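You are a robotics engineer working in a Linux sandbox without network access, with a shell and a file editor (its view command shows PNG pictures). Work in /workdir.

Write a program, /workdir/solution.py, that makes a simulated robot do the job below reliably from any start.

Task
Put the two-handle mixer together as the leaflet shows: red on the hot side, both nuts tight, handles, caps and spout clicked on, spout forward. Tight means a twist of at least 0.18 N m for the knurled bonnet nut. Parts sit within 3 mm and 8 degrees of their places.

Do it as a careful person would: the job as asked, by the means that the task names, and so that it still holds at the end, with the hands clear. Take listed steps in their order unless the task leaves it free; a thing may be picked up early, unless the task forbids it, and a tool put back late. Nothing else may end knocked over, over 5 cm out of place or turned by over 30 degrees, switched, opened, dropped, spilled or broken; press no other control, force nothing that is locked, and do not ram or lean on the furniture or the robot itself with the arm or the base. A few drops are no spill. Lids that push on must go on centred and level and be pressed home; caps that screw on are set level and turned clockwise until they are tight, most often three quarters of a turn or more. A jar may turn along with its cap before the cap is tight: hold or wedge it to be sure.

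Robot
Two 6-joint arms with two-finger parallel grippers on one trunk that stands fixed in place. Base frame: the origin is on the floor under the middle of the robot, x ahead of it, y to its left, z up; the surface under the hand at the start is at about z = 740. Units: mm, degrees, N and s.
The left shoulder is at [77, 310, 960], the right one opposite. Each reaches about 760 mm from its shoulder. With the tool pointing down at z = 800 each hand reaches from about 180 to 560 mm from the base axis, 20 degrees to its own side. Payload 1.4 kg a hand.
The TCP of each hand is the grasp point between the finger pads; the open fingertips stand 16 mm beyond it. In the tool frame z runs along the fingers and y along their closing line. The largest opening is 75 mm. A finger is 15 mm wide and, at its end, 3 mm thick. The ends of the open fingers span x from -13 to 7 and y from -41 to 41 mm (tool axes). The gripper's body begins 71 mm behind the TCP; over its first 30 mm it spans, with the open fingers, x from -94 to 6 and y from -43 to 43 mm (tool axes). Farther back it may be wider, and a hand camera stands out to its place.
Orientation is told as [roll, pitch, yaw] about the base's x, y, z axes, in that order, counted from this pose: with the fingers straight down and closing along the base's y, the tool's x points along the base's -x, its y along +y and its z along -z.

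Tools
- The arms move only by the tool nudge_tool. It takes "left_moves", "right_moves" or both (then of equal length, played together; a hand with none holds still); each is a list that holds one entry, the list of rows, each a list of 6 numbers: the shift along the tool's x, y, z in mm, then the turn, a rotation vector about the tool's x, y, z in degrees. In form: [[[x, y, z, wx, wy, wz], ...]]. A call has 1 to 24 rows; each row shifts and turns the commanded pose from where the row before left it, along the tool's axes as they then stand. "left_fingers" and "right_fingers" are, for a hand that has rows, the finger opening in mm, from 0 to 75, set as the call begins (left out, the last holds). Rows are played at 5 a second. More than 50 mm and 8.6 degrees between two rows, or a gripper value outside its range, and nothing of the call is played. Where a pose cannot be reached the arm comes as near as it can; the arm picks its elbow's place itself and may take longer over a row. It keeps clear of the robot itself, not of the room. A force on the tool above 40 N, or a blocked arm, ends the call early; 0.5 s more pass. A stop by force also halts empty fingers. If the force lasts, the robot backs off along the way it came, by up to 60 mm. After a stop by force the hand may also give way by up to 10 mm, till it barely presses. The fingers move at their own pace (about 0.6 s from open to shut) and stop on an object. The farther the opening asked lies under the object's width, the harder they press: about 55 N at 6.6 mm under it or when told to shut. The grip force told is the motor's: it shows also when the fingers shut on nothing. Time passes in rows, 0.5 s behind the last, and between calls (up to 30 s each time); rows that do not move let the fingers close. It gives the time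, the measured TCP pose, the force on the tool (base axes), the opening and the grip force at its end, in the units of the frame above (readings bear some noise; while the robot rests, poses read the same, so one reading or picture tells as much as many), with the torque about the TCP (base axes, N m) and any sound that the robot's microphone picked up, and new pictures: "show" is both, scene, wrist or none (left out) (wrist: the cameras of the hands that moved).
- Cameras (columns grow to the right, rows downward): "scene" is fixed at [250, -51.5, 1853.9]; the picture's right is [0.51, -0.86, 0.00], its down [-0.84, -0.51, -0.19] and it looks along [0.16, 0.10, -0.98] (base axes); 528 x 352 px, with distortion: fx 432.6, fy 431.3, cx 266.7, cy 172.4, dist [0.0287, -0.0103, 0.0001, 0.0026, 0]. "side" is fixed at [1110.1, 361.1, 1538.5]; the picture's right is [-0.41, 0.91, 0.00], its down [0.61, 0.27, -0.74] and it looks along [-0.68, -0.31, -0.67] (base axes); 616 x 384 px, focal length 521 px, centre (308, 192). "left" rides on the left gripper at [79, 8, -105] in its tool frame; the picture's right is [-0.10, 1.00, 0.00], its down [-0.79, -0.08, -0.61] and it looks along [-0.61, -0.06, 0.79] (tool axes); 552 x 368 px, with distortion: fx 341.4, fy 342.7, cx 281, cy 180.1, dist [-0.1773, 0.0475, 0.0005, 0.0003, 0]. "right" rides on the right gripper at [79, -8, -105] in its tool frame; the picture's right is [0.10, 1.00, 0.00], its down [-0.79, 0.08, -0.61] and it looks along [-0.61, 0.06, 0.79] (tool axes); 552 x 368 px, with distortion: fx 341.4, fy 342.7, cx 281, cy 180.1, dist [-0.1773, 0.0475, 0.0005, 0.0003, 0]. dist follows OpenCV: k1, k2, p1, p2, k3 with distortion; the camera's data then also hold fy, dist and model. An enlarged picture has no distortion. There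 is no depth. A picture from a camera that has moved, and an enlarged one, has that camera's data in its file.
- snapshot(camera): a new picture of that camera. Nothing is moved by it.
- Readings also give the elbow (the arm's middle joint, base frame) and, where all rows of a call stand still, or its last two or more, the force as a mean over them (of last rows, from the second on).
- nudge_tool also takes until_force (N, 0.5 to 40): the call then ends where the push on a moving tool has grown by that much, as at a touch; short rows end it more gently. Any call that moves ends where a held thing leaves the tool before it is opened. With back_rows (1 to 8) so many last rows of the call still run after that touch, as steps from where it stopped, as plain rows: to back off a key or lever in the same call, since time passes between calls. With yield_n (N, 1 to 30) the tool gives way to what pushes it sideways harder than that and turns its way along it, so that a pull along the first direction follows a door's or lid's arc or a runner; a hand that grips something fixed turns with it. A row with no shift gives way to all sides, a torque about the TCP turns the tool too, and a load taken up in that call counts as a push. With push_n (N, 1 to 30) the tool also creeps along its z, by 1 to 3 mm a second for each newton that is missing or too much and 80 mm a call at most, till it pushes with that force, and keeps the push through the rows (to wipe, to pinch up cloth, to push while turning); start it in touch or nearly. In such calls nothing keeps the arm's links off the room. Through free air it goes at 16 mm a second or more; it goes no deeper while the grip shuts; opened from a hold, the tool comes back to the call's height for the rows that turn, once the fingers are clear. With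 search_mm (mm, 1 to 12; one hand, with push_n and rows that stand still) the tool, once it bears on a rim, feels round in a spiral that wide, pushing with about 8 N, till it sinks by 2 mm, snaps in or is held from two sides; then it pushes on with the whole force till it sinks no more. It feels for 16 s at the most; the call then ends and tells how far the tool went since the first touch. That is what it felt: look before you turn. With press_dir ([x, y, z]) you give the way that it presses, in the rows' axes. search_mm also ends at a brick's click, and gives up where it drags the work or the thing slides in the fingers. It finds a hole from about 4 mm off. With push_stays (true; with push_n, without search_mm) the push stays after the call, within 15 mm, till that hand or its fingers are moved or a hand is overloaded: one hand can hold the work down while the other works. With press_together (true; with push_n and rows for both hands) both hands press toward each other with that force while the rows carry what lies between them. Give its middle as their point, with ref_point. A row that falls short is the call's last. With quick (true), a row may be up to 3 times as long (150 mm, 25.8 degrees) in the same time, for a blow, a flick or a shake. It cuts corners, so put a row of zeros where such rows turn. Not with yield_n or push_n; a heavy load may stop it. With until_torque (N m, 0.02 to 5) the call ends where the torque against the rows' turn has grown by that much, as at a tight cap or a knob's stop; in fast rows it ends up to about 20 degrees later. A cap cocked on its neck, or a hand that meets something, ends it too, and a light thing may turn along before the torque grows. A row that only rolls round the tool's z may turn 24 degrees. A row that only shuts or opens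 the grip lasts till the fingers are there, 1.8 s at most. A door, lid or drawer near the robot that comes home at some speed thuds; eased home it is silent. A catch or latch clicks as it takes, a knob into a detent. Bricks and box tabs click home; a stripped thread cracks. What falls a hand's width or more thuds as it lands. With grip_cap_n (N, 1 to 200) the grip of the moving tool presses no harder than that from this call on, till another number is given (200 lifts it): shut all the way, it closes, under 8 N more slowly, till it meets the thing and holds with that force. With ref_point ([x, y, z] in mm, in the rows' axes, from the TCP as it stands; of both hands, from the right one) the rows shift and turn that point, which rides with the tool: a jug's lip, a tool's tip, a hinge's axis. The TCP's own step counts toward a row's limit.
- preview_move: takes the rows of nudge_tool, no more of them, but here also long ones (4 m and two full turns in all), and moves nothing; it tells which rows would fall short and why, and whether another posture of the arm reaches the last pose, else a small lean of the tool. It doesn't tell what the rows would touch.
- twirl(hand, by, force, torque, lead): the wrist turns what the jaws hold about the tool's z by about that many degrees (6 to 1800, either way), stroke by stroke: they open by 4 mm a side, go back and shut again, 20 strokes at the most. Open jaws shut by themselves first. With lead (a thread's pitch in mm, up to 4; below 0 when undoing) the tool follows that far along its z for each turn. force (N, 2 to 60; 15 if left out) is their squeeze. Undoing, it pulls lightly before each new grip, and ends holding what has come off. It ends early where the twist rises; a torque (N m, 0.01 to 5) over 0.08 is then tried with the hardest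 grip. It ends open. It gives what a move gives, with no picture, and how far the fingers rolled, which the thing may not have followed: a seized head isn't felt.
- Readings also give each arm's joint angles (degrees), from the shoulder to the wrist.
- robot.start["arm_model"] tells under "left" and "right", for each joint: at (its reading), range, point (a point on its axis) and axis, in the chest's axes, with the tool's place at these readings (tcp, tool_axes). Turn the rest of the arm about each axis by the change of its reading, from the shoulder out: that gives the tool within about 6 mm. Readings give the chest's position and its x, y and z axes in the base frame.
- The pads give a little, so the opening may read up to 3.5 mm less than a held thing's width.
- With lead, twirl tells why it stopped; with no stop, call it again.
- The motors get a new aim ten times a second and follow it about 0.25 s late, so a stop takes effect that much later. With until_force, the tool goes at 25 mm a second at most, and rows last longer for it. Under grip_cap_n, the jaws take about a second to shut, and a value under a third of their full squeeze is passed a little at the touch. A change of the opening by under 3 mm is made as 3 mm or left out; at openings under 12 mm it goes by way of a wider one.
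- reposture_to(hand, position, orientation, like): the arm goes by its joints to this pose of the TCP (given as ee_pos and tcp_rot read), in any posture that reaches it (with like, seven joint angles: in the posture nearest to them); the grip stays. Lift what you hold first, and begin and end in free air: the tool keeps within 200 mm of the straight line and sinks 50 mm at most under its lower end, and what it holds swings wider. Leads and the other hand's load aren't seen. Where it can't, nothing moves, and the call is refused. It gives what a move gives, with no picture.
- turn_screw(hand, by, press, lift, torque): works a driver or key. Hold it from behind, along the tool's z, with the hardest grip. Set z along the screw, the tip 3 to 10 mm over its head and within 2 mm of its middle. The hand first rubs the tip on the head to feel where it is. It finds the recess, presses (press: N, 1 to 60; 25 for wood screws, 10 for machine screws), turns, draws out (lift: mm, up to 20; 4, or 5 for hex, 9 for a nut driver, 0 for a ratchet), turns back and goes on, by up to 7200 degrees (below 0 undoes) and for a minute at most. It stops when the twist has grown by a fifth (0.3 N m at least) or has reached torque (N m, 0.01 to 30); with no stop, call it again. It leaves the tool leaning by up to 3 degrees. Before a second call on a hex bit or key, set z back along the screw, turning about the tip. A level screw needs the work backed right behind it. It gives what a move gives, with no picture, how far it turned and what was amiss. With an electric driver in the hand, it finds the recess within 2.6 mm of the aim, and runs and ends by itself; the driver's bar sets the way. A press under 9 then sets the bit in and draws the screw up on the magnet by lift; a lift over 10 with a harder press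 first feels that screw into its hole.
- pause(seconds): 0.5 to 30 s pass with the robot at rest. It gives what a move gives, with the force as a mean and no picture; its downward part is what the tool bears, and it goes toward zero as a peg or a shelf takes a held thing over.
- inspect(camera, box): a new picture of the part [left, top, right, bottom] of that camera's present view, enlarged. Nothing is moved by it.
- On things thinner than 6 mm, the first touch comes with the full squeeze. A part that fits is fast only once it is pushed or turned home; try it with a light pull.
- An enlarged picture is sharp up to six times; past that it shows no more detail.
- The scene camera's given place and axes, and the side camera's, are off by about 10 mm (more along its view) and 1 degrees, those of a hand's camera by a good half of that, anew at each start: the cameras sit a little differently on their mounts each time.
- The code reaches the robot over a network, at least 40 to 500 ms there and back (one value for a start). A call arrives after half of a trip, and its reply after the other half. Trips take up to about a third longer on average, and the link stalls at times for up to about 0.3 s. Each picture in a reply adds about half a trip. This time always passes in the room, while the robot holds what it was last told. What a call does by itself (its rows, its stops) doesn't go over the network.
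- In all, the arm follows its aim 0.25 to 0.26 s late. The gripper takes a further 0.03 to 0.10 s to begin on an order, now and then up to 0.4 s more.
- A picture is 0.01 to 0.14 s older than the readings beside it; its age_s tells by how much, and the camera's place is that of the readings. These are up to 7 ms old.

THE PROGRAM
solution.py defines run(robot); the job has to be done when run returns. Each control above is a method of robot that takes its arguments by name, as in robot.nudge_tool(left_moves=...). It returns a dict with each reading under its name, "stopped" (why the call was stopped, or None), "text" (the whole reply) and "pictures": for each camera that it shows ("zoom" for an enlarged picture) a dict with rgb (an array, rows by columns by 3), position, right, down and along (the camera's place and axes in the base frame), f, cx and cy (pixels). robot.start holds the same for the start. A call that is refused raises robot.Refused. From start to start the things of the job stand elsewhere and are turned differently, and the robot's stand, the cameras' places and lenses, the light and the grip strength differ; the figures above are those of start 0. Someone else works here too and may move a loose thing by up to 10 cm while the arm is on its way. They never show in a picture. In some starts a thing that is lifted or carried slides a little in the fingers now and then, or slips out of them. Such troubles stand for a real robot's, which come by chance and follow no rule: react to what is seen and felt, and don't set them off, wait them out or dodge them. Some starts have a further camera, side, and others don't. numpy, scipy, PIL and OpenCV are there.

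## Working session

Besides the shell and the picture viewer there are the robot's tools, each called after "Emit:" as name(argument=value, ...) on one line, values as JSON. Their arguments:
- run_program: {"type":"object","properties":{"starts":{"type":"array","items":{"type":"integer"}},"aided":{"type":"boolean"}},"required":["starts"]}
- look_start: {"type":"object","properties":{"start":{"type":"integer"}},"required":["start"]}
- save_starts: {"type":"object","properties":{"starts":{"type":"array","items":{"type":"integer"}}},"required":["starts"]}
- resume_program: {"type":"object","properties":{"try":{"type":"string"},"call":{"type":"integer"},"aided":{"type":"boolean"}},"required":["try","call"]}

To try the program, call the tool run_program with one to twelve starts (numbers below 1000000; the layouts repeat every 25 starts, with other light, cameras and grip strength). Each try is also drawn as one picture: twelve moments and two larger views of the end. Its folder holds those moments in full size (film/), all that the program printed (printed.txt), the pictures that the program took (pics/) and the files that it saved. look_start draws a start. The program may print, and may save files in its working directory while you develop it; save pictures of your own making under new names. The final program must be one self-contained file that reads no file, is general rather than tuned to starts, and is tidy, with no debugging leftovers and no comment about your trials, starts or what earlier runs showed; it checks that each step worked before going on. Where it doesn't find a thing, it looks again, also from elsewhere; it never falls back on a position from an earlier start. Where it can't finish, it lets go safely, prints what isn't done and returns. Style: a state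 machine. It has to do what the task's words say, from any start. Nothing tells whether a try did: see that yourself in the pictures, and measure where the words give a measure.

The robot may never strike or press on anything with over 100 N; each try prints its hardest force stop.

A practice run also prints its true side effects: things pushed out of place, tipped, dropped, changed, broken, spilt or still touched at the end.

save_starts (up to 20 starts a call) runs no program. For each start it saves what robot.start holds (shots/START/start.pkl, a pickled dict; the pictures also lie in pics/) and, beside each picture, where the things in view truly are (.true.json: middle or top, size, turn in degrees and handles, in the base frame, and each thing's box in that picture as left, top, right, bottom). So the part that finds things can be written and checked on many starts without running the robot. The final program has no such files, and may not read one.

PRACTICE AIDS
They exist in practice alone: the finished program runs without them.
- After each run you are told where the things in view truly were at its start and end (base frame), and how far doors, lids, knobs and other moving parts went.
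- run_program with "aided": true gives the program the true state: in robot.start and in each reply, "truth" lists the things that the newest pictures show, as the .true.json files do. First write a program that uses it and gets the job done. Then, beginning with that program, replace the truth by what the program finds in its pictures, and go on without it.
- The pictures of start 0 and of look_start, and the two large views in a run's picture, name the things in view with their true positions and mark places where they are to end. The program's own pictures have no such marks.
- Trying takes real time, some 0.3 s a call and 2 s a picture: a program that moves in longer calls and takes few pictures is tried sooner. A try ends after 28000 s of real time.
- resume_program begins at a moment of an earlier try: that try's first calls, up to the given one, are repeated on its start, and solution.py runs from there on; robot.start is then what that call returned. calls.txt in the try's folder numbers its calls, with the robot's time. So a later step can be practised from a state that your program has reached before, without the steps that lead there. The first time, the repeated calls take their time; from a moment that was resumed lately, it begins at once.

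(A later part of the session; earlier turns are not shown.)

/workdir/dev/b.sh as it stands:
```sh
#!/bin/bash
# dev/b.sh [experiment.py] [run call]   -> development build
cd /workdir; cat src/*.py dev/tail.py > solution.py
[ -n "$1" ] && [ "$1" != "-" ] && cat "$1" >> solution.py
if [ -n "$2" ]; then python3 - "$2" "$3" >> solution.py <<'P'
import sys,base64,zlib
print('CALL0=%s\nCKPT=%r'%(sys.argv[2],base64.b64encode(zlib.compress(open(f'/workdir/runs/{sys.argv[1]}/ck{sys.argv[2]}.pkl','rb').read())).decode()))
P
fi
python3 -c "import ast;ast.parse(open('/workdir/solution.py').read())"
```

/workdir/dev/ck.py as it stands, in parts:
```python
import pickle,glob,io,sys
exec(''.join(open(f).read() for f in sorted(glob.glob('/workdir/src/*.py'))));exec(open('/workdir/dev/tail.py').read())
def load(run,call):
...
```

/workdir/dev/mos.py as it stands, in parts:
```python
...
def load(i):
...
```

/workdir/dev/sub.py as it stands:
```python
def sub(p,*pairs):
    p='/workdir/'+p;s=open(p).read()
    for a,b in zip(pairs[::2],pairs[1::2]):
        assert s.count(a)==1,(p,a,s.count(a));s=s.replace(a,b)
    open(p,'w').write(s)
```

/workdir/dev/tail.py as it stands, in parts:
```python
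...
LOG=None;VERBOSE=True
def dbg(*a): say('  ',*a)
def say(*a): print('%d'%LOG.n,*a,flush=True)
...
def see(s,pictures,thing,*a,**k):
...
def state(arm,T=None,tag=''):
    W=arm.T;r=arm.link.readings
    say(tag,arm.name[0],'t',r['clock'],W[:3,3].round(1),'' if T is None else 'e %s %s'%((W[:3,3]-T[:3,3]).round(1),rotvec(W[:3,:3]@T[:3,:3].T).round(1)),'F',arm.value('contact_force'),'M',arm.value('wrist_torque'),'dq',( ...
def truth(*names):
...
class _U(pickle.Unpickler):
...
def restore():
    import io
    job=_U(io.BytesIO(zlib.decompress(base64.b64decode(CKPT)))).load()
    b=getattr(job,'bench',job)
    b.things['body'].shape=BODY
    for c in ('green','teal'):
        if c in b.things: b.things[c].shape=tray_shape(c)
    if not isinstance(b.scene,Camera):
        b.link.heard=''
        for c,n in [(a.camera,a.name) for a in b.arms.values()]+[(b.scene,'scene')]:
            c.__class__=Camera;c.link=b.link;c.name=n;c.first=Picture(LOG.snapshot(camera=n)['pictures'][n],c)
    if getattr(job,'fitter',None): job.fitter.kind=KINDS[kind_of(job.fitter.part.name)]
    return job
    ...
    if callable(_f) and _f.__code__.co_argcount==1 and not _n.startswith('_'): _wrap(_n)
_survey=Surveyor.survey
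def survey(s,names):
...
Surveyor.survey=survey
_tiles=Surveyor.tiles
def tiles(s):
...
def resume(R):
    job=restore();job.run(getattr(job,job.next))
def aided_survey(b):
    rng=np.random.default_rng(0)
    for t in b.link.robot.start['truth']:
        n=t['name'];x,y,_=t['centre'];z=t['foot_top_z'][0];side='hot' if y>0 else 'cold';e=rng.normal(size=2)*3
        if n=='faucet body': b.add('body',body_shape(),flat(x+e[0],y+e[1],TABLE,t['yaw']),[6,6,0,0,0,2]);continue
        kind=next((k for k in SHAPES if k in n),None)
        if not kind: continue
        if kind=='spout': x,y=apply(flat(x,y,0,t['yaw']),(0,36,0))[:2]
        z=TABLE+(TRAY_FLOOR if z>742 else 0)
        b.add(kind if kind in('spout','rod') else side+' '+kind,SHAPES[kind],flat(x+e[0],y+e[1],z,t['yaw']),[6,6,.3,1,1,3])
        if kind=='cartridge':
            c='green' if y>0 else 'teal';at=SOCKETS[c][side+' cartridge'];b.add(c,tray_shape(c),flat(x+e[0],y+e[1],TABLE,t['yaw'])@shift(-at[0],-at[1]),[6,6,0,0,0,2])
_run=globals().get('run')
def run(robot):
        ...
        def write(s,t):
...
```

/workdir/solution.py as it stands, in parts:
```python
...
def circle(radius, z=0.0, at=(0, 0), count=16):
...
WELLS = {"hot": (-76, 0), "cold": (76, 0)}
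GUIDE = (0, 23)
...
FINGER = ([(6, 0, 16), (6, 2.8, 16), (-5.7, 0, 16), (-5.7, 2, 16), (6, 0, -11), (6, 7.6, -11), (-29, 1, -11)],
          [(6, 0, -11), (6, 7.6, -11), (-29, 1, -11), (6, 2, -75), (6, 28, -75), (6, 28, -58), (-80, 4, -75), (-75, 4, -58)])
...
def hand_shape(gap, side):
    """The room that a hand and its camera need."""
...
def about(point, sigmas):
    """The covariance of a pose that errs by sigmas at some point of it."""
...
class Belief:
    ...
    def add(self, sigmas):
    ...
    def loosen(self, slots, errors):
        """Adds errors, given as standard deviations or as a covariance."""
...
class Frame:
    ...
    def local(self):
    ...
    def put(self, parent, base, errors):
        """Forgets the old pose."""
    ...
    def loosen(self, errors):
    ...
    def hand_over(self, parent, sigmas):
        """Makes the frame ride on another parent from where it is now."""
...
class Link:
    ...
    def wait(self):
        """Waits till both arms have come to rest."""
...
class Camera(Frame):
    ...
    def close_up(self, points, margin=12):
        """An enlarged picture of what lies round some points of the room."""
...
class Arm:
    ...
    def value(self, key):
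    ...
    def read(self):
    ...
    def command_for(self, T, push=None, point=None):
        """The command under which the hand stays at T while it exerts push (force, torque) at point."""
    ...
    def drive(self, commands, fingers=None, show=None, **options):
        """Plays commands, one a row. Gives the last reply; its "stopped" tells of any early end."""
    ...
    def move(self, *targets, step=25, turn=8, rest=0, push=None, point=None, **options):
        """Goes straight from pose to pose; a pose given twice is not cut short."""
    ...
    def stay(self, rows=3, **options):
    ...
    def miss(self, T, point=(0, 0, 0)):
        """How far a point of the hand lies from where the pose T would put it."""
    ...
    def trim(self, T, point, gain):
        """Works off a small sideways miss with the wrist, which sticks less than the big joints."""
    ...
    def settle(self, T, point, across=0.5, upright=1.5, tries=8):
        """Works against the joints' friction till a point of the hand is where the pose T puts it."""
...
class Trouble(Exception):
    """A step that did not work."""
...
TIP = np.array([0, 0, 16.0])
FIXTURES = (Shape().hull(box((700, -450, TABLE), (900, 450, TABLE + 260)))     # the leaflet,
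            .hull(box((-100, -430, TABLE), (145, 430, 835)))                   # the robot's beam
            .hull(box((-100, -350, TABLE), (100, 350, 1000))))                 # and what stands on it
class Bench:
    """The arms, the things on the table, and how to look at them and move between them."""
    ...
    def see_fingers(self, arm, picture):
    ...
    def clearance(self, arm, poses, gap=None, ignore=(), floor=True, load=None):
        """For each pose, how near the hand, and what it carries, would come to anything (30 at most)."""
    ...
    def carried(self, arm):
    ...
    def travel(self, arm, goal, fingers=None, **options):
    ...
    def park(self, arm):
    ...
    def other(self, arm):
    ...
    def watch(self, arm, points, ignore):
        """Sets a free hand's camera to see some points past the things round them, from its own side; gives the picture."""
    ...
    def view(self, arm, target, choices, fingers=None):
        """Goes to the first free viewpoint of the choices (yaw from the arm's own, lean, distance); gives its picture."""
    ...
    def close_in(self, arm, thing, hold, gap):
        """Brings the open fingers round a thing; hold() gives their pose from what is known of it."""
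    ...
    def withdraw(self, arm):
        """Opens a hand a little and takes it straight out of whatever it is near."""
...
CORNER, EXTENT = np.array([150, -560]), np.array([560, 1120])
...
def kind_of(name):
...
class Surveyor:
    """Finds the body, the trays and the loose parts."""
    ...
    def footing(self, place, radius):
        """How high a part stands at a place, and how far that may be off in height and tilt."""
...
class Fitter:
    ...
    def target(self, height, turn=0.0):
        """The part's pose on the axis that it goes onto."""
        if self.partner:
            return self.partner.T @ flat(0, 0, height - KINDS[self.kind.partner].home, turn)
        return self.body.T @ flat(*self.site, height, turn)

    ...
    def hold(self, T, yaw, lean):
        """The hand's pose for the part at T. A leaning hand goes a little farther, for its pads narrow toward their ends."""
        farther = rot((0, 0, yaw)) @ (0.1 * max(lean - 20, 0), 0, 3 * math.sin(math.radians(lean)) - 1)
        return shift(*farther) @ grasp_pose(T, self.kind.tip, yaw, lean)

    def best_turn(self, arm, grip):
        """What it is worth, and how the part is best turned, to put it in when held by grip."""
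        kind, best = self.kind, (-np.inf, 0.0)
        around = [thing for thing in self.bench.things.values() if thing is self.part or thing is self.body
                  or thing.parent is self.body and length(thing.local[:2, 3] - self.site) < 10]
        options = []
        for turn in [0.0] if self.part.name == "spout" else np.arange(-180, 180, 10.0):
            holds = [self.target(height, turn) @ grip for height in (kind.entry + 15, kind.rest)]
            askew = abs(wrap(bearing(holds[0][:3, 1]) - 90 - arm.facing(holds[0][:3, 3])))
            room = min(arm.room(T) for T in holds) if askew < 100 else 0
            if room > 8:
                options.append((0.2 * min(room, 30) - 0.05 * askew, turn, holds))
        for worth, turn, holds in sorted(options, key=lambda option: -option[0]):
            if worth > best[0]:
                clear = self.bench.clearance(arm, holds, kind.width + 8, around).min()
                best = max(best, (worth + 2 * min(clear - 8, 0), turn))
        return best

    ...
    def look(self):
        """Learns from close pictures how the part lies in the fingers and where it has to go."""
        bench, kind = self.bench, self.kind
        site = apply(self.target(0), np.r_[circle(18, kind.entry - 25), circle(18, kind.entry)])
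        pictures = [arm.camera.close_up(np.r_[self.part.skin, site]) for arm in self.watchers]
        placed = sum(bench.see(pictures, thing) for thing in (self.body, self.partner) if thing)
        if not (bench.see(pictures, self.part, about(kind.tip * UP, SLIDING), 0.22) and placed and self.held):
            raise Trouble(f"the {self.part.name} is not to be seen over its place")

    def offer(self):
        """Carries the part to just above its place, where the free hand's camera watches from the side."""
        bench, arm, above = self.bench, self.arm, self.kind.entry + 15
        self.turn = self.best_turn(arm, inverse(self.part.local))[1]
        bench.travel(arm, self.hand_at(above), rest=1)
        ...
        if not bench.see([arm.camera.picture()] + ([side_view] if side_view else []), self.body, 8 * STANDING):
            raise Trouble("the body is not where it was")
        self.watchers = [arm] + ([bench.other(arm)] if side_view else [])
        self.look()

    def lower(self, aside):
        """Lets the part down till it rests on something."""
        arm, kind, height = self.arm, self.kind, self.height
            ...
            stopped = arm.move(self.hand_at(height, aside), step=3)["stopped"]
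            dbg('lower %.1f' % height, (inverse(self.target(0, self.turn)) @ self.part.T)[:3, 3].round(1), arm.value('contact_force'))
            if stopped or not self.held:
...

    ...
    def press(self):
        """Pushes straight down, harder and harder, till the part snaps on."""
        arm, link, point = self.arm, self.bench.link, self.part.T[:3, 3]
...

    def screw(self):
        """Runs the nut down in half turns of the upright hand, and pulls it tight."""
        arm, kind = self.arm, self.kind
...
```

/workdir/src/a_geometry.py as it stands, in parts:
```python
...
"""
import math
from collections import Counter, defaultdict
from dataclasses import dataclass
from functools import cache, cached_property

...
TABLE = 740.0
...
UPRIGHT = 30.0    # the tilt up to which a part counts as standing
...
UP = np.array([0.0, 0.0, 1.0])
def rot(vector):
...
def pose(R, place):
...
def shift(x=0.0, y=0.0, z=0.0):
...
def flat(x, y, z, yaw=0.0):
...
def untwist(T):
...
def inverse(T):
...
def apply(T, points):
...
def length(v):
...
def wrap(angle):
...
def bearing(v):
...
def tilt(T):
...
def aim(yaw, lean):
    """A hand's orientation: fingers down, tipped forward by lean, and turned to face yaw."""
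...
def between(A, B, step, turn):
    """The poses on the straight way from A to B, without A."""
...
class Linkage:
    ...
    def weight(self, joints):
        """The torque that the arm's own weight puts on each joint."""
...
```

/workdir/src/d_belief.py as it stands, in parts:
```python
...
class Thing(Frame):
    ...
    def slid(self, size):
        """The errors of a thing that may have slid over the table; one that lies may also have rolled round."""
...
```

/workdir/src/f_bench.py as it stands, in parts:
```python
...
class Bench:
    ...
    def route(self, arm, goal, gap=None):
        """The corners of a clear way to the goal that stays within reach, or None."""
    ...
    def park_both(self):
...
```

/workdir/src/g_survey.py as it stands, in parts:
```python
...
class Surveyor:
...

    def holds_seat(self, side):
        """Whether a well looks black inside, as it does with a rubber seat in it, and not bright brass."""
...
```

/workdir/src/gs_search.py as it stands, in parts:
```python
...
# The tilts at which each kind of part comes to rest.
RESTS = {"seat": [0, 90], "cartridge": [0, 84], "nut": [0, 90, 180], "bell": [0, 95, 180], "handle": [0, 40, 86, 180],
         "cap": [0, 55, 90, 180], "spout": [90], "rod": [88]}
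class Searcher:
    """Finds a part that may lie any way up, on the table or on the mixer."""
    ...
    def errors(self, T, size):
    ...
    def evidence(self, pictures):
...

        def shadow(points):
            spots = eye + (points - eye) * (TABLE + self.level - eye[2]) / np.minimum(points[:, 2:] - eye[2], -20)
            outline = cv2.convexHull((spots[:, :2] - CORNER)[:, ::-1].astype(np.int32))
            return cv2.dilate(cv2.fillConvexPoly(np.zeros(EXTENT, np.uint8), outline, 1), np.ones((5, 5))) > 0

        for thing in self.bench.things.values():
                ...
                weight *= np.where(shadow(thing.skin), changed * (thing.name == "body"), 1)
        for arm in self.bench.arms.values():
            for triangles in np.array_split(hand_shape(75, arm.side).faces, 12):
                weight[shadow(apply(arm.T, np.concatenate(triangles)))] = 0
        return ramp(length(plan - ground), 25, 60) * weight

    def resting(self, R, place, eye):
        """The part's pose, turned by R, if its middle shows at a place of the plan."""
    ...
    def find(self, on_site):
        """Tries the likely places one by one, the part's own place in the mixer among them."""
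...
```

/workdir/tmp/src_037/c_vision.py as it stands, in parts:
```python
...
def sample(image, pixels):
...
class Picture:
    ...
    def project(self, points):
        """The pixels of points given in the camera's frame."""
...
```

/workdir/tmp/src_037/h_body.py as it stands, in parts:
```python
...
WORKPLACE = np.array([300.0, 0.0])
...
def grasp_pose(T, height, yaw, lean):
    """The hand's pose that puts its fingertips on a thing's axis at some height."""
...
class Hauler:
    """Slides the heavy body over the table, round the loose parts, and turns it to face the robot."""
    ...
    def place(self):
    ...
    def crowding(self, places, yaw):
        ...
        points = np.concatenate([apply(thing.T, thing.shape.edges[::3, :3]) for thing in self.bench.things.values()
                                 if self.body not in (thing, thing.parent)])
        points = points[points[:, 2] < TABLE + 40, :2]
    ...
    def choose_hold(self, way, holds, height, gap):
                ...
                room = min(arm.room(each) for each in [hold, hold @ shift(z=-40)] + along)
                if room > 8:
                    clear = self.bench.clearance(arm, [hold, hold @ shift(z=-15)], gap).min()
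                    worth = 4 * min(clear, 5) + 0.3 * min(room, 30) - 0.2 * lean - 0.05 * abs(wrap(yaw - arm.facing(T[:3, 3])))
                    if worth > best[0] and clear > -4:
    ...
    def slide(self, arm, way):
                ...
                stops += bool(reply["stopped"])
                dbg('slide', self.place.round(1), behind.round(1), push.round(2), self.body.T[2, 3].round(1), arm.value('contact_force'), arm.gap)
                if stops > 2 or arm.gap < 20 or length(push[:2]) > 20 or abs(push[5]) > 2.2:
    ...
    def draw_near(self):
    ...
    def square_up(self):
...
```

```bash
cd /workdir && cat > /tmp/e2.py <<'E'
exec(open('dev/sub.py').read())
sub('src/gs_search.py',
'''        def shadow(points):
            spots = eye + (points - eye) * (TABLE + self.level - eye[2]) / np.minimum(points[:, 2:] - eye[2], -20)
            outline = cv2.convexHull((spots[:, :2] - CORNER)[:, ::-1].astype(np.int32))
            return cv2.dilate(cv2.fillConvexPoly(np.zeros(EXTENT, np.uint8), outline, 1), np.ones((5, 5))) > 0
''','''        def shadow(*pieces):
            mask = np.zeros(EXTENT, np.uint8)
            for points in pieces:
                spots = eye + (points - eye) * (TABLE + self.level - eye[2]) / np.minimum(points[:, 2:] - eye[2], -20)
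                cv2.fillConvexPoly(mask, cv2.convexHull((spots[:, :2] - CORNER)[:, ::-1].astype(np.int32)), 1)
            return cv2.dilate(mask, np.ones((5, 5))) > 0
''',
'''            for triangles in np.array_split(hand_shape(75, arm.side).faces, 12):
                weight[shadow(apply(arm.T, np.concatenate(triangles)))] = 0
''','''            weight[shadow(*apply(arm.T, hand_shape(75, arm.side).faces[:-12]))] = 0
''')
sub('src/h_body.py',
'''        for arm in self.bench.arms.values():
            for yaw, lean in holds:
''','''        for arm in self.bench.arms.values():
            for yaw, lean in [] if self.bench.carried(arm) else holds:
''',
'''                if room > 8:
                    clear = self.bench.clearance(arm, [hold, hold @ shift(z=-15)], gap).min()
''','''                if room > 8 and FIXTURES.distance(apply(along[-1], hand_shape(gap, arm.side).skin[::9])).min() > 10:
                    clear = self.bench.clearance(arm, [hold, hold @ shift(z=-15)], gap).min()
''',
'''if self.body not in (thing, thing.parent)])''','''if thing is not self.body and thing.parent is None])''')
E
python3 /tmp/e2.py
cat > src/i_parts.py <<'E'


# ---------------------------------------------------------------- taking parts and setting them down


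@dataclass
class Kind:
    tips: tuple         # how high up the part the fingertips hold it, the usual height first,
    waist: float        # and how high when it has fallen over
    width: float        # its width there
    squeeze: float
    lean: float         # the lean of the hand that suits it
    lift: float         # the rise that frees it from its holder
    entry: float        # its foot's height over the table where it meets its partner,
    rest: float         # where the hand can lower it to,
    home: float         # and where it is in place
    partner: str = ""   # the part that it goes onto, if not the body
    fastening: str = ""


KINDS = {
    "seat": Kind((5, 7.5), 7, 16.2, 8, 5, 15, 86, 81, 52),
    "cartridge": Kind((35,), 38, 11.4, 200, 25, 35, 86, 62, 62),
    "nut": Kind((6, 10), 10, 32.4, 55, 0, 15, 124, 83, 78, "cartridge", "screw"),
    "bell": Kind((30, 38), 28, 45, 30, 15, 15, 124, 52, 52, "cartridge"),
    "handle": Kind((12, 22), 20, 43.4, 200, 10, 15, 124, 109, 108, "cartridge", "press"),
    "cap": Kind((10, 12), 11, 22, 200, 5, 15, 139, 133, 132.5, "handle", "press"),
    "spout": Kind((52,), 54, 16.4, 200, 25, 50, 76.5, 53, 52, "", "press"),
    "rod": Kind((87,), 91, 13.6, 30, 25, 50, 73, 52, 52),
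}
LONG = ("cartridge", "spout", "rod")          # these go in with the hand at a slant, too
LOW_LEANS = np.linspace(-37, 45, 11)          # the leans at which the fingertips can reach the table
SLIDING = np.array([0.2, 4, 4, 8, 1.5, 3])    # how a part can slide between the pads


@dataclass
class Grasp:
    arm: Arm
    yaw: float
    lean: float
    tip: float
    gap: float
    direct: bool    # whether the part can be put in as it is then held


class Handler:
    """Takes a part, however it lies, and sets it down again."""

    def __init__(self, surveyor, name):
        self.surveyor, self.bench, self.name, self.kind = surveyor, surveyor.bench, name, KINDS[kind_of(name)]
        self.grasp, self.arm, self.axes, self.slack = None, None, np.eye(3), 0.0
        self.tried = []

    @property
    def part(self):
        return self.bench.things.get(self.name)

    @property
    def held(self):
        return self.kind.width - 4.5 < self.arm.gap < self.kind.width + 2.5 + self.slack

    @property
    def carrying(self):
        return bool(self.part) and self.arm is not None and self.part.parent is self.arm

    def sliding(self, sigmas):
        return about(self.grasp.tip * UP, sigmas, self.axes)

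    def hold(self, T, yaw, lean, tip):
        """The hand's pose for the part at T. A leaning hand goes a little farther, for its pads narrow toward their ends."""
        if tilt(T) < UPRIGHT:
            return shift(*rot((0, 0, yaw)) @ (0.1 * max(lean - 20, 0), 0, 3 * math.sin(math.radians(lean)) - 1)) @ grasp_pose(T, tip, yaw, lean)
        if tilt(T) < 180 - UPRIGHT:
            yaw += wrap(2 * (bearing(T[:3, 2]) - yaw)) / 2
        hand = grasp_pose(T, tip, yaw, lean) @ shift(z=np.clip(self.kind.width / 5, 2.5, 8))
        sunk = apply(T, self.part.shape.skin)[:, 2].min() + 1 - apply(hand, FINGER[0])[:, 2].min()
        return shift(z=max(sunk, 0)) @ hand

    def ways_round(self, arm, T):
        """The yaws, leans and heights at which fingers can close on the part at T."""
        yaws = arm.facing(T[:3, 3]) + np.arange(-90, 91, 15)
        if tilt(T) < UPRIGHT:
            return [bearing(T[:3, 1])] if self.name == "spout" else yaws, range(0, 51, 5), self.kind.tips
        return yaws if tilt(T) > 180 - UPRIGHT else bearing(T[:3, 2]) + np.array([0, 180]), LOW_LEANS, [self.kind.waist]

    def steadiest(self, grip):
        """The lean at which the part, held by grip, is best set down, and how far it is then from resting."""
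        goal = RESTS[kind_of(self.name)][0]
        return min((round(abs(tilt(pose(aim(0, lean), (0, 0, 0)) @ inverse(grip)) - goal)), abs(lean), lean) for lean in LOW_LEANS)[::2]

    def choose_grasp(self, placing):
        """The grasp that suits both the taking and what follows; placing(arm, grip) tells what it is worth for putting the part in."""
        bench, kind, T = self.bench, self.kind, self.part.T
        standing, options, best = tilt(T) < UPRIGHT, [], (-np.inf, None)
        for arm in bench.arms.values():
            yaws, leans, tips = self.ways_round(arm, T)
            for lean, tip in itertools.product(leans, tips):
                after = None
                for yaw in yaws:
                    hold = self.hold(T, yaw, lean, tip)
                    room = min(arm.room(each) for each in (hold, shift(z=kind.lift) @ hold, hold @ shift(z=-45)))
                    if room < 8:
                        continue
                    if after is None or not standing:
                        grip = inverse(T) @ hold
                        after = placing(arm, grip) if standing or kind_of(self.name) in LONG else -np.inf, -40 - self.steadiest(grip)[0]
                    alike = sum(old.arm is arm and old.tip == tip and abs(wrap(old.yaw - yaw)) < 20 for old in self.tried)
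                    worth = max(after) + 0.2 * min(room, 25) - 0.05 * abs(wrap(yaw - arm.facing(T[:3, 3]))) - 4 * alike
                    worth -= standing * (0.25 * abs(lean - kind.lean) + 8 * (tip != tips[0]))
                    options += [(worth + 0.25 * spare, Grasp(arm, yaw, lean, tip, min(kind.width + spare, 75), after[0] > after[1]))
                                for spare in ((22, 14, 8) if standing else (24, 15))]
        for worth, grasp in sorted(options, key=lambda option: -option[0]):
            if worth > best[0]:
                hold, gap = self.hold(T, grasp.yaw, grasp.lean, grasp.tip), grasp.gap
                stages = [(30, gap), (12, gap), (0, gap), (0, (gap + kind.width) / 2), (0, kind.width)]
                clear = min(bench.clearance(grasp.arm, [hold @ shift(z=-back)], opening, (self.part,), False)[0] for back, opening in stages)
                if self.name == "spout":
                    clear = min(clear, 3 + hand_shape(round(kind.width + 3), grasp.arm.side).distance(apply(inverse(hold), self.part.skin)).min())
                worth += 2 * min(clear - 7, 0) + 8 * min(clear - 2.5, 0) + 30 * min(clear, 0)
                if worth > best[0]:
                    best = worth, grasp
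                    dbg('   option', round(worth), grasp.arm.name, round(grasp.yaw), grasp.lean, grasp.tip, grasp.gap, grasp.direct, round(clear, 1))
        if not best[1]:
            raise Trouble(f"the {self.name} is out of reach")
        return best[1]

    def grip(self, grasp):
        part, kind, arm = self.part, self.kind, grasp.arm
        self.grasp, self.arm, self.slack = grasp, arm, 5.0 * (tilt(part.T) > UPRIGHT)
        self.bench.close_in(arm, part, lambda: self.hold(part.T, grasp.yaw, grasp.lean, grasp.tip), grasp.gap)
        self.tried.append(grasp)
        arm.stay(7, fingers=0, grip_cap_n=kind.squeeze)
        dbg('shut', arm.gap, arm.value('gripper_force'))
        if not self.held or arm.gap > kind.width + 0.9 + self.slack:
            raise Trouble(f"the fingers did not close cleanly on the {self.name}")
        # Shutting has centred the part and squared it to the pads.
        T = inverse(arm.T) @ part.T
        spin = bearing(-T[1, :3])
        self.axes = rot((0, 0, 90 * round(spin / 90) if self.name == "spout" else 0))
        R = T[:3, :3] @ rot((0, 0, spin))
        R = rot(np.degrees(np.cross(R[:, 0], (0, -1, 0)))) @ R @ self.axes.T
        middle = apply(T, grasp.tip * UP) * (1, 0, 1)
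        part.put(arm, pose(R, middle - grasp.tip * R[:, 2]), self.sliding([0.2, 1.2, 1.2, 3, 0.7, 2]))

    def lift(self, height):
        """Draws the part straight up."""
        arm, start, point = self.arm, self.arm.T, self.part.local[:3, 3]
        for rise in np.linspace(0, height, 4)[1:]:
            stopped = arm.move(shift(z=rise) @ start, step=4)["stopped"]
            dbg('lift', rise, arm.miss(shift(z=rise) @ start, point), arm.value('contact_force'))
            if stopped or not self.held:
                raise Trouble(f"the {self.name} does not come along")
            if tilt(self.part.T) < UPRIGHT:
                arm.trim(shift(z=rise) @ start, point, 0.5)

    def free_spot(self):
        """The hand's pose that stands the part, as upright as can be, where there is room to take it anew."""
        bench, arm, part = self.bench, self.arm, self.part
        lean, options, best = self.steadiest(inverse(part.local))[1], [], (-np.inf, None)
        for x, y, aside in itertools.product(range(230, 481, 25), range(-400, 401, 25), range(-90, 91, 30)):
            T = pose(aim(arm.facing((x, y)) + aside, lean), (x, y, TABLE + 15))
            if arm.room(T) > 15:
                away = length(T[:2, 3] - arm.linkage.foot[:2])
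                options.append((-0.02 * length(T[:3, 3] - arm.T[:3, 3]) - 0.04 * abs(away - 330) + 0.1 * abs(aside), T))
        for worth, T in sorted(options, key=lambda option: -option[0]):
            if worth > best[0]:
                skin = apply(T @ part.local, part.shape.skin)
                T = shift(z=self.surveyor.footing(skin.mean(0)[:2], 0)[0] - skin[:, 2].min()) @ T
                clear = bench.clearance(arm, [T, T @ shift(z=-25)], 75, floor=False, load=part).min()
                if arm.room(T) > 10 and T[2, 3] < TABLE + 35 + self.grasp.tip and worth + 2 * clear - 60 > best[0]:
                    best = worth + 2 * clear - 60, T
        if best[0] < -70:
            raise Trouble(f"there is no room to set the {self.name} down")
        dbg('spot', best[1][:3, 3].round(), 'lean', lean, 'worth', best[0], 'tilt', tilt(best[1] @ part.local))
        return best[1]

    def set_down(self):
        bench, arm, part = self.bench, self.arm, self.part
        bench.park(bench.other(arm))
        T = self.free_spot()
        bench.travel(arm, shift(z=30) @ T, rest=2)
        for height in (8, -1):
            arm.move(shift(z=height) @ T, step=4, rest=1)
            arm.settle(shift(z=height) @ T, TIP, 3, 1.5, 3)
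        arm.stay(5, fingers=self.kind.width + 20)
        part.hand_over(None, np.zeros(6))
        back = arm.T @ shift(z=-25)
        arm.move(back, back, shift(z=40) @ back, step=6)


# ---------------------------------------------------------------- putting parts in

PROBES = [(0, 0), (0, 0), (0, 1.3), (0, -1.3), (1.2, 0), (-1.2, 0), (0, 2.6), (0, -2.6)]


class Fitter(Handler):
    """One part on its way into the mixer."""

    def __init__(self, surveyor, name):
        super().__init__(surveyor, name)
        self.side, things = name.split()[0], self.bench.things
        self.site = WELLS.get(self.side, GUIDE if name == "rod" else (0, 0))
        self.body, self.partner = things["body"], things[f"{self.side} {self.kind.partner}"] if self.kind.partner else None
        self.watchers, self.turn, self.fast = [], 0.0, not self.kind.fastening

    def target(self, height, turn=0.0):
        """The part's pose on the axis that it goes onto."""
        if self.partner:
            return self.partner.T @ flat(0, 0, height - KINDS[self.kind.partner].home, turn)
        return self.body.T @ flat(*self.site, height, turn)

    def hand_at(self, height, aside=(0, 0)):
        return self.target(height, self.turn) @ shift(*aside) @ inverse(self.part.local)

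    @property
    def height(self):
        return (inverse(self.target(0)) @ self.part.T)[2, 3]

    def sits(self, top, across, degrees):
        """Whether the part stands on its axis, no higher than top."""
        T = inverse(self.body.T @ shift(*self.site)) @ self.part.T
        return self.kind.home - 4 < T[2, 3] < top and length(T[:2, 3]) < across and tilt(T) < degrees

    @property
    def in_place(self):
        askew = self.name == "spout" and abs(bearing((inverse(self.body.T) @ self.part.T)[:3, 0])) > 6
        return self.fast and not askew and self.sits(self.kind.home + 2.5, 2.5, 6)

    def best_turn(self, arm, grip):
        """What it is worth, and how the part is best turned, to put it in when held by grip."""
        kind, best = self.kind, (-np.inf, 0.0)
        around = [thing for thing in self.bench.things.values() if thing is self.part or thing is self.body
                  or thing.parent is self.body and length(thing.local[:2, 3] - self.site) < 10]
        options = []
        for turn in [0.0] if self.name == "spout" else np.arange(-180, 180, 10.0):
            holds = [self.target(height, turn) @ grip for height in (kind.entry + 15, kind.rest)]
            askew = abs(wrap(bearing(holds[0][:3, 1]) - 90 - arm.facing(holds[0][:3, 3])))
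            room = min(arm.room(T) for T in holds) if askew < 100 and holds[0][2, 2] < -0.5 else 0
            if room > 8:
                options.append((0.2 * min(room, 30) - 0.05 * askew, turn, holds))
        for worth, turn, holds in sorted(options, key=lambda option: -option[0]):
            if worth > best[0]:
                clear = self.bench.clearance(arm, holds, kind.width + 8, around).min()
                best = max(best, (worth + 2 * min(clear - 8, 0) + 20 * min(clear, 0), turn))
        return best

    def fetch(self):
        on_site = self.sits(self.kind.entry, 10, UPRIGHT)
        self.grip(self.choose_grasp(lambda arm, grip: self.best_turn(arm, grip)[0]))
        self.lift(self.kind.entry + 10 - self.height if on_site else self.kind.lift)

    def take_up(self):
        """Takes hold of a part that has already gone in, to finish it."""
        self.grip(self.choose_grasp(lambda arm, grip: 0.0))
        self.watchers, self.bench.link.heard = [self.arm], ""
        self.turn = 0.0 if self.name == "spout" else bearing((inverse(self.target(0)) @ self.part.T)[:3, 0])
        self.arm.move(self.hand_at(self.height), step=4, turn=4, rest=2)

    def look(self):
        """Learns from close pictures how the part lies in the fingers and where it has to go."""
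        bench, kind = self.bench, self.kind
        site = apply(self.target(0), np.r_[circle(18, kind.entry - 25), circle(18, kind.entry)])
        pictures = [arm.camera.close_up(np.r_[self.part.skin, site]) for arm in self.watchers]
        placed = sum(bench.see(pictures, thing) for thing in (self.body, self.partner) if thing)
        seen = any(bench.see(pictures, self.part, self.sliding(SLIDING * more), 0.22) for more in (1, 2.5))
        if not (seen and placed and self.held):
            raise Trouble(f"the {self.name} is not to be seen over its place")

    def offer(self):
        """Carries the part to just above its place, where the free hand's camera watches from the side."""
        bench, arm, above = self.bench, self.arm, self.kind.entry + 15
        self.turn = self.best_turn(arm, inverse(self.part.local))[1]
        bench.travel(arm, self.hand_at(above), rest=1)
        way_in = apply(self.target(self.kind.entry), np.outer((0, 5, 10, 20, 40), UP))
        side_view = bench.watch(bench.other(arm), way_in, (self.part, self.body, self.partner), range(-120, -34, 5), (40, 30, 20))
        if not bench.see([arm.camera.picture()] + ([side_view] if side_view else []), self.body, self.body.slid(8)):
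            raise Trouble("the body is not where it was")
        self.watchers = [arm] + ([bench.other(arm)] if side_view else [])
        self.look()

    def lower(self, aside):
        """Lets the part down till it rests on something."""
        arm, kind, height = self.arm, self.kind, self.height
        while height > self.height - 9 and height > kind.rest - 14 and "snap" not in self.bench.link.heard:
            height -= 6 if kind.rest + 6 < self.height < kind.entry - 6 else 3
            stopped = arm.move(self.hand_at(height, aside), step=3)["stopped"]
            dbg('lower %.1f' % height, (inverse(self.target(0, self.turn)) @ self.part.T)[:3, 3].round(1), arm.value('contact_force'))
            if stopped or not self.held:
                raise Trouble(f"the {self.name} was stopped or lost on its way in")
            there, foot = self.hand_at(self.height, aside), self.part.local[:3, 3]
            if self.height > height + 5 and length(arm.miss(there, foot)) > 3:
                return
            if self.height < height + 6:
                arm.trim(there, foot, 0.4)

    def insert(self):
        arm, kind, above = self.arm, self.kind, self.kind.entry + 4
        self.bench.link.heard = ""
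        for aside in PROBES:
            arm.move(self.hand_at(above, aside), step=4, rest=1)
            self.bench.link.wait()
            self.look()
            arm.move(self.hand_at(above, aside), step=4, rest=1)
            arm.settle(self.hand_at(above, aside), self.part.local[:3, 3], 0.45)
            lag = arm.lag.copy()
            self.lower(aside)
            if self.height < kind.rest + min(3, 0.6 * (kind.entry - kind.rest)) or "snap" in self.bench.link.heard:
                return
            above, arm.lag = self.height + 6, lag
        raise Trouble(f"the {self.name} does not go in")

    def press(self):
        """Pushes straight down, harder and harder, till the part snaps on."""
        arm, link, point = self.arm, self.bench.link, self.part.T[:3, 3]
        T, arm.lag = arm.T, np.zeros(6)
        for force in range(8, 54, 3):
            if "snap" in link.heard or arm.value("contact_force")[2] > 37:
                break
            stopped = arm.move(T, push=np.array([0, 0, -force, 0, 0, 0]), point=point, step=4, rest=1)["stopped"]
            dbg('press', force, arm.miss(T, TIP), arm.value('contact_force'))
            if stopped or not self.held:
                break
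        arm.move(T, step=6)
        return "snap" in link.heard

    def screw(self):
        """Runs the nut down in half turns of the upright hand, and pulls it tight."""
        arm, kind = self.arm, self.kind
        facing, turned = arm.facing(self.target(0)[:3, 3]), 0.0

        def hand(yaw, low=0.0):
            return grasp_pose(self.target(max(kind.rest - turned * 1.5 / 360, kind.home) - low), kind.tips[0], yaw, 0)

        def arc(first, last, low=0.0):
            return [arm.command_for(hand(yaw, low)) for yaw in np.linspace(first, last, int(abs(last - first) / 8.2) + 2)[1:]]

        def yaw_now():
            return facing + wrap(bearing(arm.T[:3, 1]) - 90 - facing)

        self.let_go(52)
        arm.move(hand(yaw_now()), step=6)
        arm.drive(arc(yaw_now(), facing - 50) + arc(facing - 50, facing - 80))
        free = [arm.value("wrist_torque")[2]]    # what the wrist reads when it turns that way against nothing
        dbg('free', free)
        for _ in range(12):
            arm.drive(arc(yaw_now(), facing + 88))
            arm.settle(hand(facing + 88), TIP, 1.0, 1.5, 4)
            arm.stay(5, fingers=0, grip_cap_n=kind.squeeze)
            if not self.held:
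                raise Trouble(f"the fingers missed the {self.name}")
            first, tight = yaw_now(), False
            arm.move(hand(first, 3))
            stopped = arm.drive(arc(facing + 88, facing - 80, 3), until_torque=0.2)["stopped"]
            dbg('stroke', round(first - yaw_now()), arm.value("wrist_torque")[2], arm.miss(hand(yaw_now()), TIP), arm.gap)
            if stopped:
                yaw = yaw_now()
                for extra in np.arange(4, 25, 2.0):
                    arm.move(hand(yaw - extra, 2), rest=1)
                    dbg('extra', extra, round(yaw - yaw_now(), 1), arm.value("wrist_torque")[2])
                    tight = arm.value("wrist_torque")[2] - np.median(free) > 0.28
                    if tight or yaw_now() < facing - 100:
                        break
            else:
                free.append(arm.value("wrist_torque")[2])
            turned += first - yaw_now()
            arm.move(hand(yaw_now()))
            arm.stay(3, fingers=52)
            if tight:
                dbg('tight', turned)
                return True
            arm.move(hand(yaw_now()), step=6)
        return False

    def fasten(self):
        if not self.fast:
            self.fast = self.screw() if self.kind.fastening == "screw" else self.press() or self.press()
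        if not self.fast:
            raise Trouble(f"the {self.name} does not get fast")

    def mount(self):
        self.part.put(self.body, inverse(self.body.T) @ self.target(self.kind.home), [0.3, 0.3, 0.3, 0.5, 0.5, 0.5])

    def let_go(self, gap):
        if self.carrying:
            self.arm.move(self.arm.T, step=4)
            self.arm.stay(4, fingers=gap)
            self.mount()

    def inspect(self):
        """Lets go, backs off, and looks whether the part is in its place."""
        bench, arm, part = self.bench, self.arm, self.part
        self.let_go(self.kind.width + 14)
        back = arm.T @ shift(z=-10)
        picture = arm.camera.picture(arm.move(back, back, shift(z=40) @ back, step=8, rest=3, show="wrist"))
        bench.see([picture], self.body, self.body.slid(8))
        if kind_of(self.name) == "seat":
            return self.surveyor.holds_seat(self.side)
        part.loosen([0.2, 0.2, 3, 1, 1, 4])
        pictures = [watcher.camera.close_up(part.skin, 45) for watcher in self.watchers]
        bench.see(pictures, self.body)
        seen = bench.see(pictures, part, np.array([2, 2, 8, 5, 5, 10]))
        dbg('INSPECT', self.name, seen, untwist(inverse(self.body.T @ flat(*self.site, self.kind.home)) @ part.T))
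        return seen and self.in_place
E
cat > src/j_job.py <<'E'


# ---------------------------------------------------------------- the job

STEPS = [f"{side} {kind}" for kind in ("seat", "cartridge", "nut", "bell", "handle", "cap") for side in WELLS] + ["spout", "rod"]
VIEWS = [(0, 10, 300), (-40, 10, 260), (35, 30, 260), (-25, 30, 230), (40, 5, 250), (0, 0, 240)]


class Job:
    """The state machine: each state does one thing, checks it, and gives the next state."""

    def __init__(self, robot):
        self.robot, self.bench = robot, Bench(robot)
        self.surveyor, self.todo, self.tries = Surveyor(self.bench), list(STEPS), Counter()
        self.fitter, self.studied, self.last_seen = None, None, np.r_[WORKPLACE, TABLE]

    def run(self, state):
        while state:
            try:
                state = state()
            except (Trouble, self.robot.Refused) as trouble:
                print(f"Trouble: {trouble}.")
                state = self.recover
        print("Not done: " + ", ".join(self.todo) + "." if self.todo else "The mixer is put together.")

    def worn_out(self, what, limit):
        """Counts one more try of something in the present step."""
        self.tries[what] += 1
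        return self.tries[what] > limit

    @property
    def carrying(self):
        return bool(self.fitter) and self.fitter.carrying

    def begin(self):
        for arm in self.bench.arms.values():
            self.bench.see_fingers(arm, arm.camera.first)
        return self.survey

    def survey(self):
        if not self.todo:
            self.bench.park_both()
            return None
        self.surveyor.survey(self.todo[1:] if self.carrying else self.todo)
        hauler = Hauler(self.bench)
        if not self.carrying and (self.studied is None or hauler.ready and length(hauler.place - self.studied) > 80):
            return self.study
        if not hauler.ready:
            return self.haul
        if self.carrying:
            return self.offer
        self.fitter = self.fitter or Fitter(self.surveyor, self.todo[0])
        return self.search if self.todo[0] in self.surveyor.doubtful else self.fetch

    def study(self):
        """Both hands look at the body from several sides, which shows the arms' errors."""
        bench, body = self.bench, self.bench.things["body"]
        for arm in bench.arms.values():
            bench.park(bench.other(arm))
            for yaw, lean, distance in VIEWS if self.studied is None else VIEWS[1:4]:
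                choices = [(yaw * arm.side, more, distance) for more in range(lean, 50, 8)]
                picture = bench.view(arm, apply(body.T, 50 * UP), choices, 75)
                if picture:
                    bench.see([picture], body, body.slid(5))
        self.studied = Hauler(bench).place
        return self.survey

    def haul(self):
        hauler = Hauler(self.bench)
        if self.worn_out("haul", 10):
            return self.give_up
        if hauler.place[0] > 365:
            hauler.draw_near()
        else:
            hauler.square_up()
        return self.survey

    def search(self):
        """Finds the part when it is not where it stood: moved, fallen, or already in the mixer."""
        fitter, kind = self.fitter, self.fitter.kind
        if kind_of(fitter.name) == "seat" and self.surveyor.holds_seat(fitter.side):
            return self.advance
        on_site = [fitter.target(height) for height in np.linspace(kind.home, kind.entry, 8)]
        if not Searcher(self.surveyor, fitter.name, self.last_seen).find(on_site):
            if self.worn_out("search", 1):
                return self.give_up
            raise Trouble(f"the {fitter.name} is not to be seen")
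        self.bench.park_both()
        if fitter.in_place:
            return self.advance
        return self.take_up if kind.fastening and fitter.sits(kind.rest + 3, 3.5, 8) else self.fetch

    def fetch(self):
        bench, fitter = self.bench, self.fitter
        if fitter.name not in self.surveyor.doubtful:
            bench.see([bench.scene.close_up(fitter.part.skin)], fitter.part, fitter.part.slid(3))
        self.surveyor.doubtful.add(fitter.name)
        self.tries["offer"], fitter.fast = 0, not fitter.kind.fastening
        fitter.fetch()
        return self.offer if fitter.grasp.direct else self.set_down

    def set_down(self):
        """Stands the part on the table, to take it anew with a better grasp."""
        if self.worn_out("set down", 8):
            return self.give_up
        self.fitter.set_down()
        self.last_seen = self.fitter.part.T[:3, 3]
        return self.survey

    def offer(self):
        if not self.fitter.grasp.direct or self.worn_out("offer", 2 + 2 * (kind_of(self.fitter.name) in LONG)):
            return self.set_down
        self.fitter.offer()
        return self.insert

    def insert(self):
        self.fitter.insert()
        return self.fasten

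    def take_up(self):
        self.fitter.take_up()
        return self.fasten

    def fasten(self):
        self.fitter.fasten()
        return self.check

    def check(self):
        if not self.fitter.inspect():
            raise Trouble(f"the {self.fitter.name} is not seen to be in its place")
        return self.advance

    def advance(self):
        """Notes the part as done."""
        if kind_of(self.fitter.name) == "seat":
            self.bench.things.pop(self.fitter.name, None)
        elif self.fitter.part.parent is None:
            self.fitter.mount()
        self.todo.pop(0)
        self.fitter, self.tries = None, Counter()
        return self.survey

    def recover(self):
        """Gets both hands into free air, keeping a part that is still held."""
        bench, fitter = self.bench, self.fitter
        if self.worn_out("trouble", 9):
            return self.give_up
        if fitter and fitter.part:
            self.last_seen = fitter.part.T[:3, 3]
            if not (fitter.carrying and fitter.held):
                del bench.things[fitter.name]
                self.surveyor.doubtful.add(fitter.name)
        for arm in bench.arms.values():
            if bench.carried(arm):
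                fitter.lift(max(fitter.kind.entry + 15 - fitter.height, 10) if fitter.sits(np.inf, 20, 45) else 20)
            else:
                bench.withdraw(arm)
        return self.survey

    def give_up(self):
        """Puts down what is held and takes the hands away, as far as that can be done."""
        bench = self.bench
        actions = [self.fitter.set_down] if self.carrying and self.fitter.held else []
        for action in actions + [partial(bench.withdraw, arm) for arm in bench.arms.values()] + [bench.park_both]:
            with suppress(Trouble, self.robot.Refused):
                action()
        return None


def run(robot):
    job = Job(robot)
    job.run(job.begin)
E
python3 - <<'E'
exec(open('/workdir/dev/sub.py').read())
sub('src/a_geometry.py','''import math
from collections import Counter, defaultdict
''','''import itertools
import math
from collections import Counter, defaultdict
from contextlib import suppress
''','cache, cached_property','cache, cached_property, partial')
s=open('/workdir/dev/tail.py').read()
a=s.index('_survey=Surveyor.survey');b=s.index('_tiles=Surveyor.tiles');s=s[:a]+s[b:]
a=s.index('def aided_survey');b=s.index("_run=globals()");s=s[:a]+s[b:]
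s=s.replace("KINDS[kind_of(job.fitter.part.name)]","KINDS[kind_of(job.fitter.name)]")
open('/workdir/dev/tail.py','w').write(s)
E
dev/b.sh - && python3 -c "
import solution" && python3 -m pyflakes solution.py 2>&1 | head -20
```

```text
python3.13: No module named pyflakes
```

```bash
cd /workdir && python3 - <<'E'
exec(open('/workdir/dev/sub.py').read())
sub('src/j_job.py','''            if not (fitter.carrying and fitter.held):
                del bench.things[fitter.name]
                self.surveyor.doubtful.add(fitter.name)
''','''            if fitter.carrying and not fitter.held:
                del bench.things[fitter.name]
''')
sub('src/i_parts.py','''            if stopped or not self.held:
                raise Trouble(f"the {self.name} does not come along")
''','''            if stopped or not self.held:
                self.part.hand_over(None, np.zeros(6))
                raise Trouble(f"the {self.name} does not come along")
''',
'''                if self.name == "spout":
                    clear =''','''                if self.name == "spout" and not standing:
                    clear =''',
'''abs(lean), lean) for lean in LOW_LEANS)[::2]''','''abs(lean), lean)
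                   for lean in np.arange(LOW_LEANS[0], LOW_LEANS[-1] + 1, 2))[::2]''')
E
cat > tmp/w2.py <<'E'
exec(open('dev/dl.py').read())
import re
rows=[]
for run in sorted(glob.glob('runs/03[2-6]_*')):
    if not os.path.exists(run+'/seen.pkl') if (os:=__import__('os')) else 0: continue
    log=open(run+'/log.txt').read()
    def at(p):
        m=re.search(r'(\d+) == '+p,log);return int(m[1]) if m else 10**6
    t={'hot':(at(r"FETCH \['hot seat"),at(r"SURVEY \['cold seat"),at(r"FETCH \['hot cartridge")),'cold':(at(r"FETCH \['cold seat"),at(r"SURVEY \['hot cartridge"),at(r"FETCH \['cold cartridge"))}
    f=open(run+'/seen.pkl','rb');out={'e':[],'f':[]}
    while True:
        try: d=pickle.load(f)
        except Exception: break
        if d['name']!='body' or d['gap'] is not None or not d['ok']: continue
        dd=dict(d['data']);dd['rgb']=cv2.imdecode(d['png'],1);P=Picture(dd,None)
        B=d['cam']@d['T']
        if B[0,3]>370: continue
        for side in WELLS:
            k='e' if d['n']<=t[side][0] else 'f' if t[side][1]<=d['n']<=t[side][2] else None
            if not k: continue
            spots=np.concatenate([circle(r,82,WELLS[side]) for r in (2,4,6)])
            i,r=(np.median(sample(P.image,P.project(apply(d['T'],p))[None]).max(2)) for p in (spots,circle(10,85,WELLS[side])))
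            out[k].append('%d/%d=%.2f'%(i,r,i/r))
    if out['f']: print(run[5:],'E',*out['e'][-3:],' F',*out['f'])
E
python3 tmp/w2.py
```

```text
034_start1 E 49/153=0.32 49/154=0.32 49/155=0.31  F 2/135=0.02 3/134=0.03 1/152=0.01 1/151=0.01
034_start11 E 56/113=0.50 68/117=0.58 68/117=0.58  F 2/113=0.02 2/114=0.02 2/118=0.02 2/118=0.02
034_start22 E 67/161=0.42 95/163=0.59 95/163=0.58  F 2/162=0.02 3/162=0.02 4/162=0.03 5/161=0.03
034_start4 E 79/118=0.67 70/112=0.62 70/115=0.62  F 3/121=0.03 3/121=0.03 2/118=0.02 2/118=0.02
034_start7 E 81/173=0.47 126/168=0.75 125/167=0.75  F 4/169=0.02 4/170=0.02 9/168=0.06 10/168=0.06
034_start9 E 67/135=0.50 97/130=0.75 98/130=0.75  F 2/136=0.02 2/135=0.02 4/131=0.03 4/132=0.03
036_start14 E 72/118=0.61 58/130=0.45 59/132=0.45  F 3/120=0.03 3/118=0.03 2/130=0.02 2/129=0.02
036_start18 E 46/95=0.49 37/107=0.35 37/109=0.34  F 2/99=0.02 2/101=0.02 1/112=0.02 2/111=0.02
036_start2 E 77/188=0.41 87/180=0.48 86/180=0.48  F 2/187=0.01 2/188=0.01 3/178=0.02 2/177=0.01
036_start24 E 56/139=0.40 58/137=0.43 57/138=0.41  F 23/92=0.25 24/94=0.26 23/93=0.25 24/95=0.25 23/95=0.24 23/97=0.24 25/97=0.26
036_start3 E 73/174=0.42 78/158=0.50 77/158=0.49  F 1/173=0.01 2/173=0.01 2/157=0.02 2/157=0.01
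036_start4 E 78/117=0.67 72/112=0.64 72/113=0.63  F 4/119=0.04 3/120=0.03 42/74=0.57 40/72=0.56
036_start5 E 62/164=0.38 77/162=0.48 77/161=0.48  F 3/166=0.02
036_start7 E 67/187=0.36 107/162=0.66 106/161=0.66  F 3/186=0.02 3/184=0.02 5/164=0.04 6/165=0.04
036_start9 E 68/130=0.52 94/135=0.70 94/135=0.70  F 3/132=0.02 3/132=0.02 4/138=0.03 5/137=0.04
```

```bash
cd /workdir && python3 - <<'E'
exec(open('/workdir/dev/sub.py').read())
s=open('src/g_survey.py').read()
s=s[:s.index('    def holds_seat')]+'''    def brightness(self, well):
        """How bright a well looks inside from above."""
        bench, body = self.bench, self.things["body"]
        bench.park_both()
        picture = bench.scene.close_up(body.skin, 4)
        bench.see([picture], body, body.slid(8))
        spots = apply(inverse(bench.scene.T) @ body.T, np.concatenate([circle(radius, 82, well) for radius in (2, 4, 6)]))
        dbg('well', well, np.median(sample(picture.image, picture.project(spots)[None]).max(2)))
        return np.median(sample(picture.image, picture.project(spots)[None]).max(2))
'''
open('src/g_survey.py','w').write(s)
sub('src/i_parts.py','''        self.side, things = name.split()[0], self.bench.things
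        self.site = WELLS.get(self.side, GUIDE if name == "rod" else (0, 0))
        self.body, self.partner = things["body"], things[f"{self.side} {self.kind.partner}"] if self.kind.partner else None
        self.watchers, self.turn, self.fast = [], 0.0, not self.kind.fastening
''','''        side, things = name.split()[0], self.bench.things
        self.site = WELLS.get(side, GUIDE if name == "rod" else (0, 0))
        self.body, self.partner = things["body"], things[f"{side} {self.kind.partner}"] if self.kind.partner else None
        self.watchers, self.turn, self.fast = [], 0.0, not self.kind.fastening
        self.empty_well = surveyor.brightness(self.site) if kind_of(name) == "seat" else 0
''',
'''    def best_turn(self''','''    def sunk(self):
        """Whether the part is a seat that has gone into its well, which the black rubber darkens."""
        return self.empty_well > 0 and self.surveyor.brightness(self.site) < 0.75 * self.empty_well

    def best_turn(self''',
'''            return self.surveyor.holds_seat(self.side)''','''            return self.sunk()''')
sub('src/j_job.py','''        if kind_of(fitter.name) == "seat" and self.surveyor.holds_seat(fitter.side):''','''        if fitter.sunk():''')
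E
cat > dev/x18.py <<'E'

# full job with made-up drops: each part is let go once, somewhere on its way
RNG=None;DROPPED=set();KINDS_TO_DROP=None
_offer=Fitter.offer
def offer(s):
    global RNG
    if RNG is None: RNG=np.random.default_rng(int(abs(LOG.start['left_ee_pos'][0])*10)+SEED)
    if s.name not in DROPPED and RNG.random()<PDROP and s.name not in SPARE:
        DROPPED.add(s.name);b,arm=s.bench,s.arm
        s.turn=s.best_turn(arm,inverse(s.part.local))[1];goal=s.hand_at(s.kind.entry+15)
        way=[T for a,c in (lambda cs:zip([arm.T]+cs,cs))(b.route(arm,goal,arm.gap)) for T in between(a,c,25,8)]
        k=int(RNG.uniform(.25,.95)*len(way))+1;cmds=[arm.command]
        for T in way[:k]: cmds+=between(cmds[-1],arm.command_for(T),50,8.5)
        arm.drive(cmds[1:]);say('DROP',s.name,'at',s.part.T[:3,3].round(),'%d/%d'%(k,len(way)))
        more=[cmds[-1]]
        for T in way[k:k+2]: more+=between(more[-1],arm.command_for(T),50,8.5)
        arm.drive(more[1:]+[more[-1]],fingers=arm.gap+20);arm.stay(5,fingers=0)
        raise Trouble('dropped '+s.name)
    _offer(s)
Fitter.offer=offer
_find=Searcher.find
def find(s,*a):
    r=_find(s,*a);key=kind_of(s.name)
    tr=[t for t in LOG.snapshot(camera='scene').get('truth',[]) if key in t['name']]
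    if r:
        p=s.bench.things[s.name];c=(p.skin.min(0)+p.skin.max(0))/2;say('FOUND',s.name,c.round(),'tilt',round(tilt(p.T)),'az',round(bearing(p.T[:3,2])),'TRUE',[(t['centre'],t['tilt']) for t in tr])
    else: say('NOTFOUND',s.name,'TRUE',[(t['centre'],t['tilt']) for t in tr])
    return r
Searcher.find=find
SEED=0;PDROP=0.5;SPARE=('spout',)
def main(R):
    if 'CKPT' in globals(): resume(R)
    else: _run(R)
E
dev/b.sh dev/x18.py
```

```text
(no output)
```

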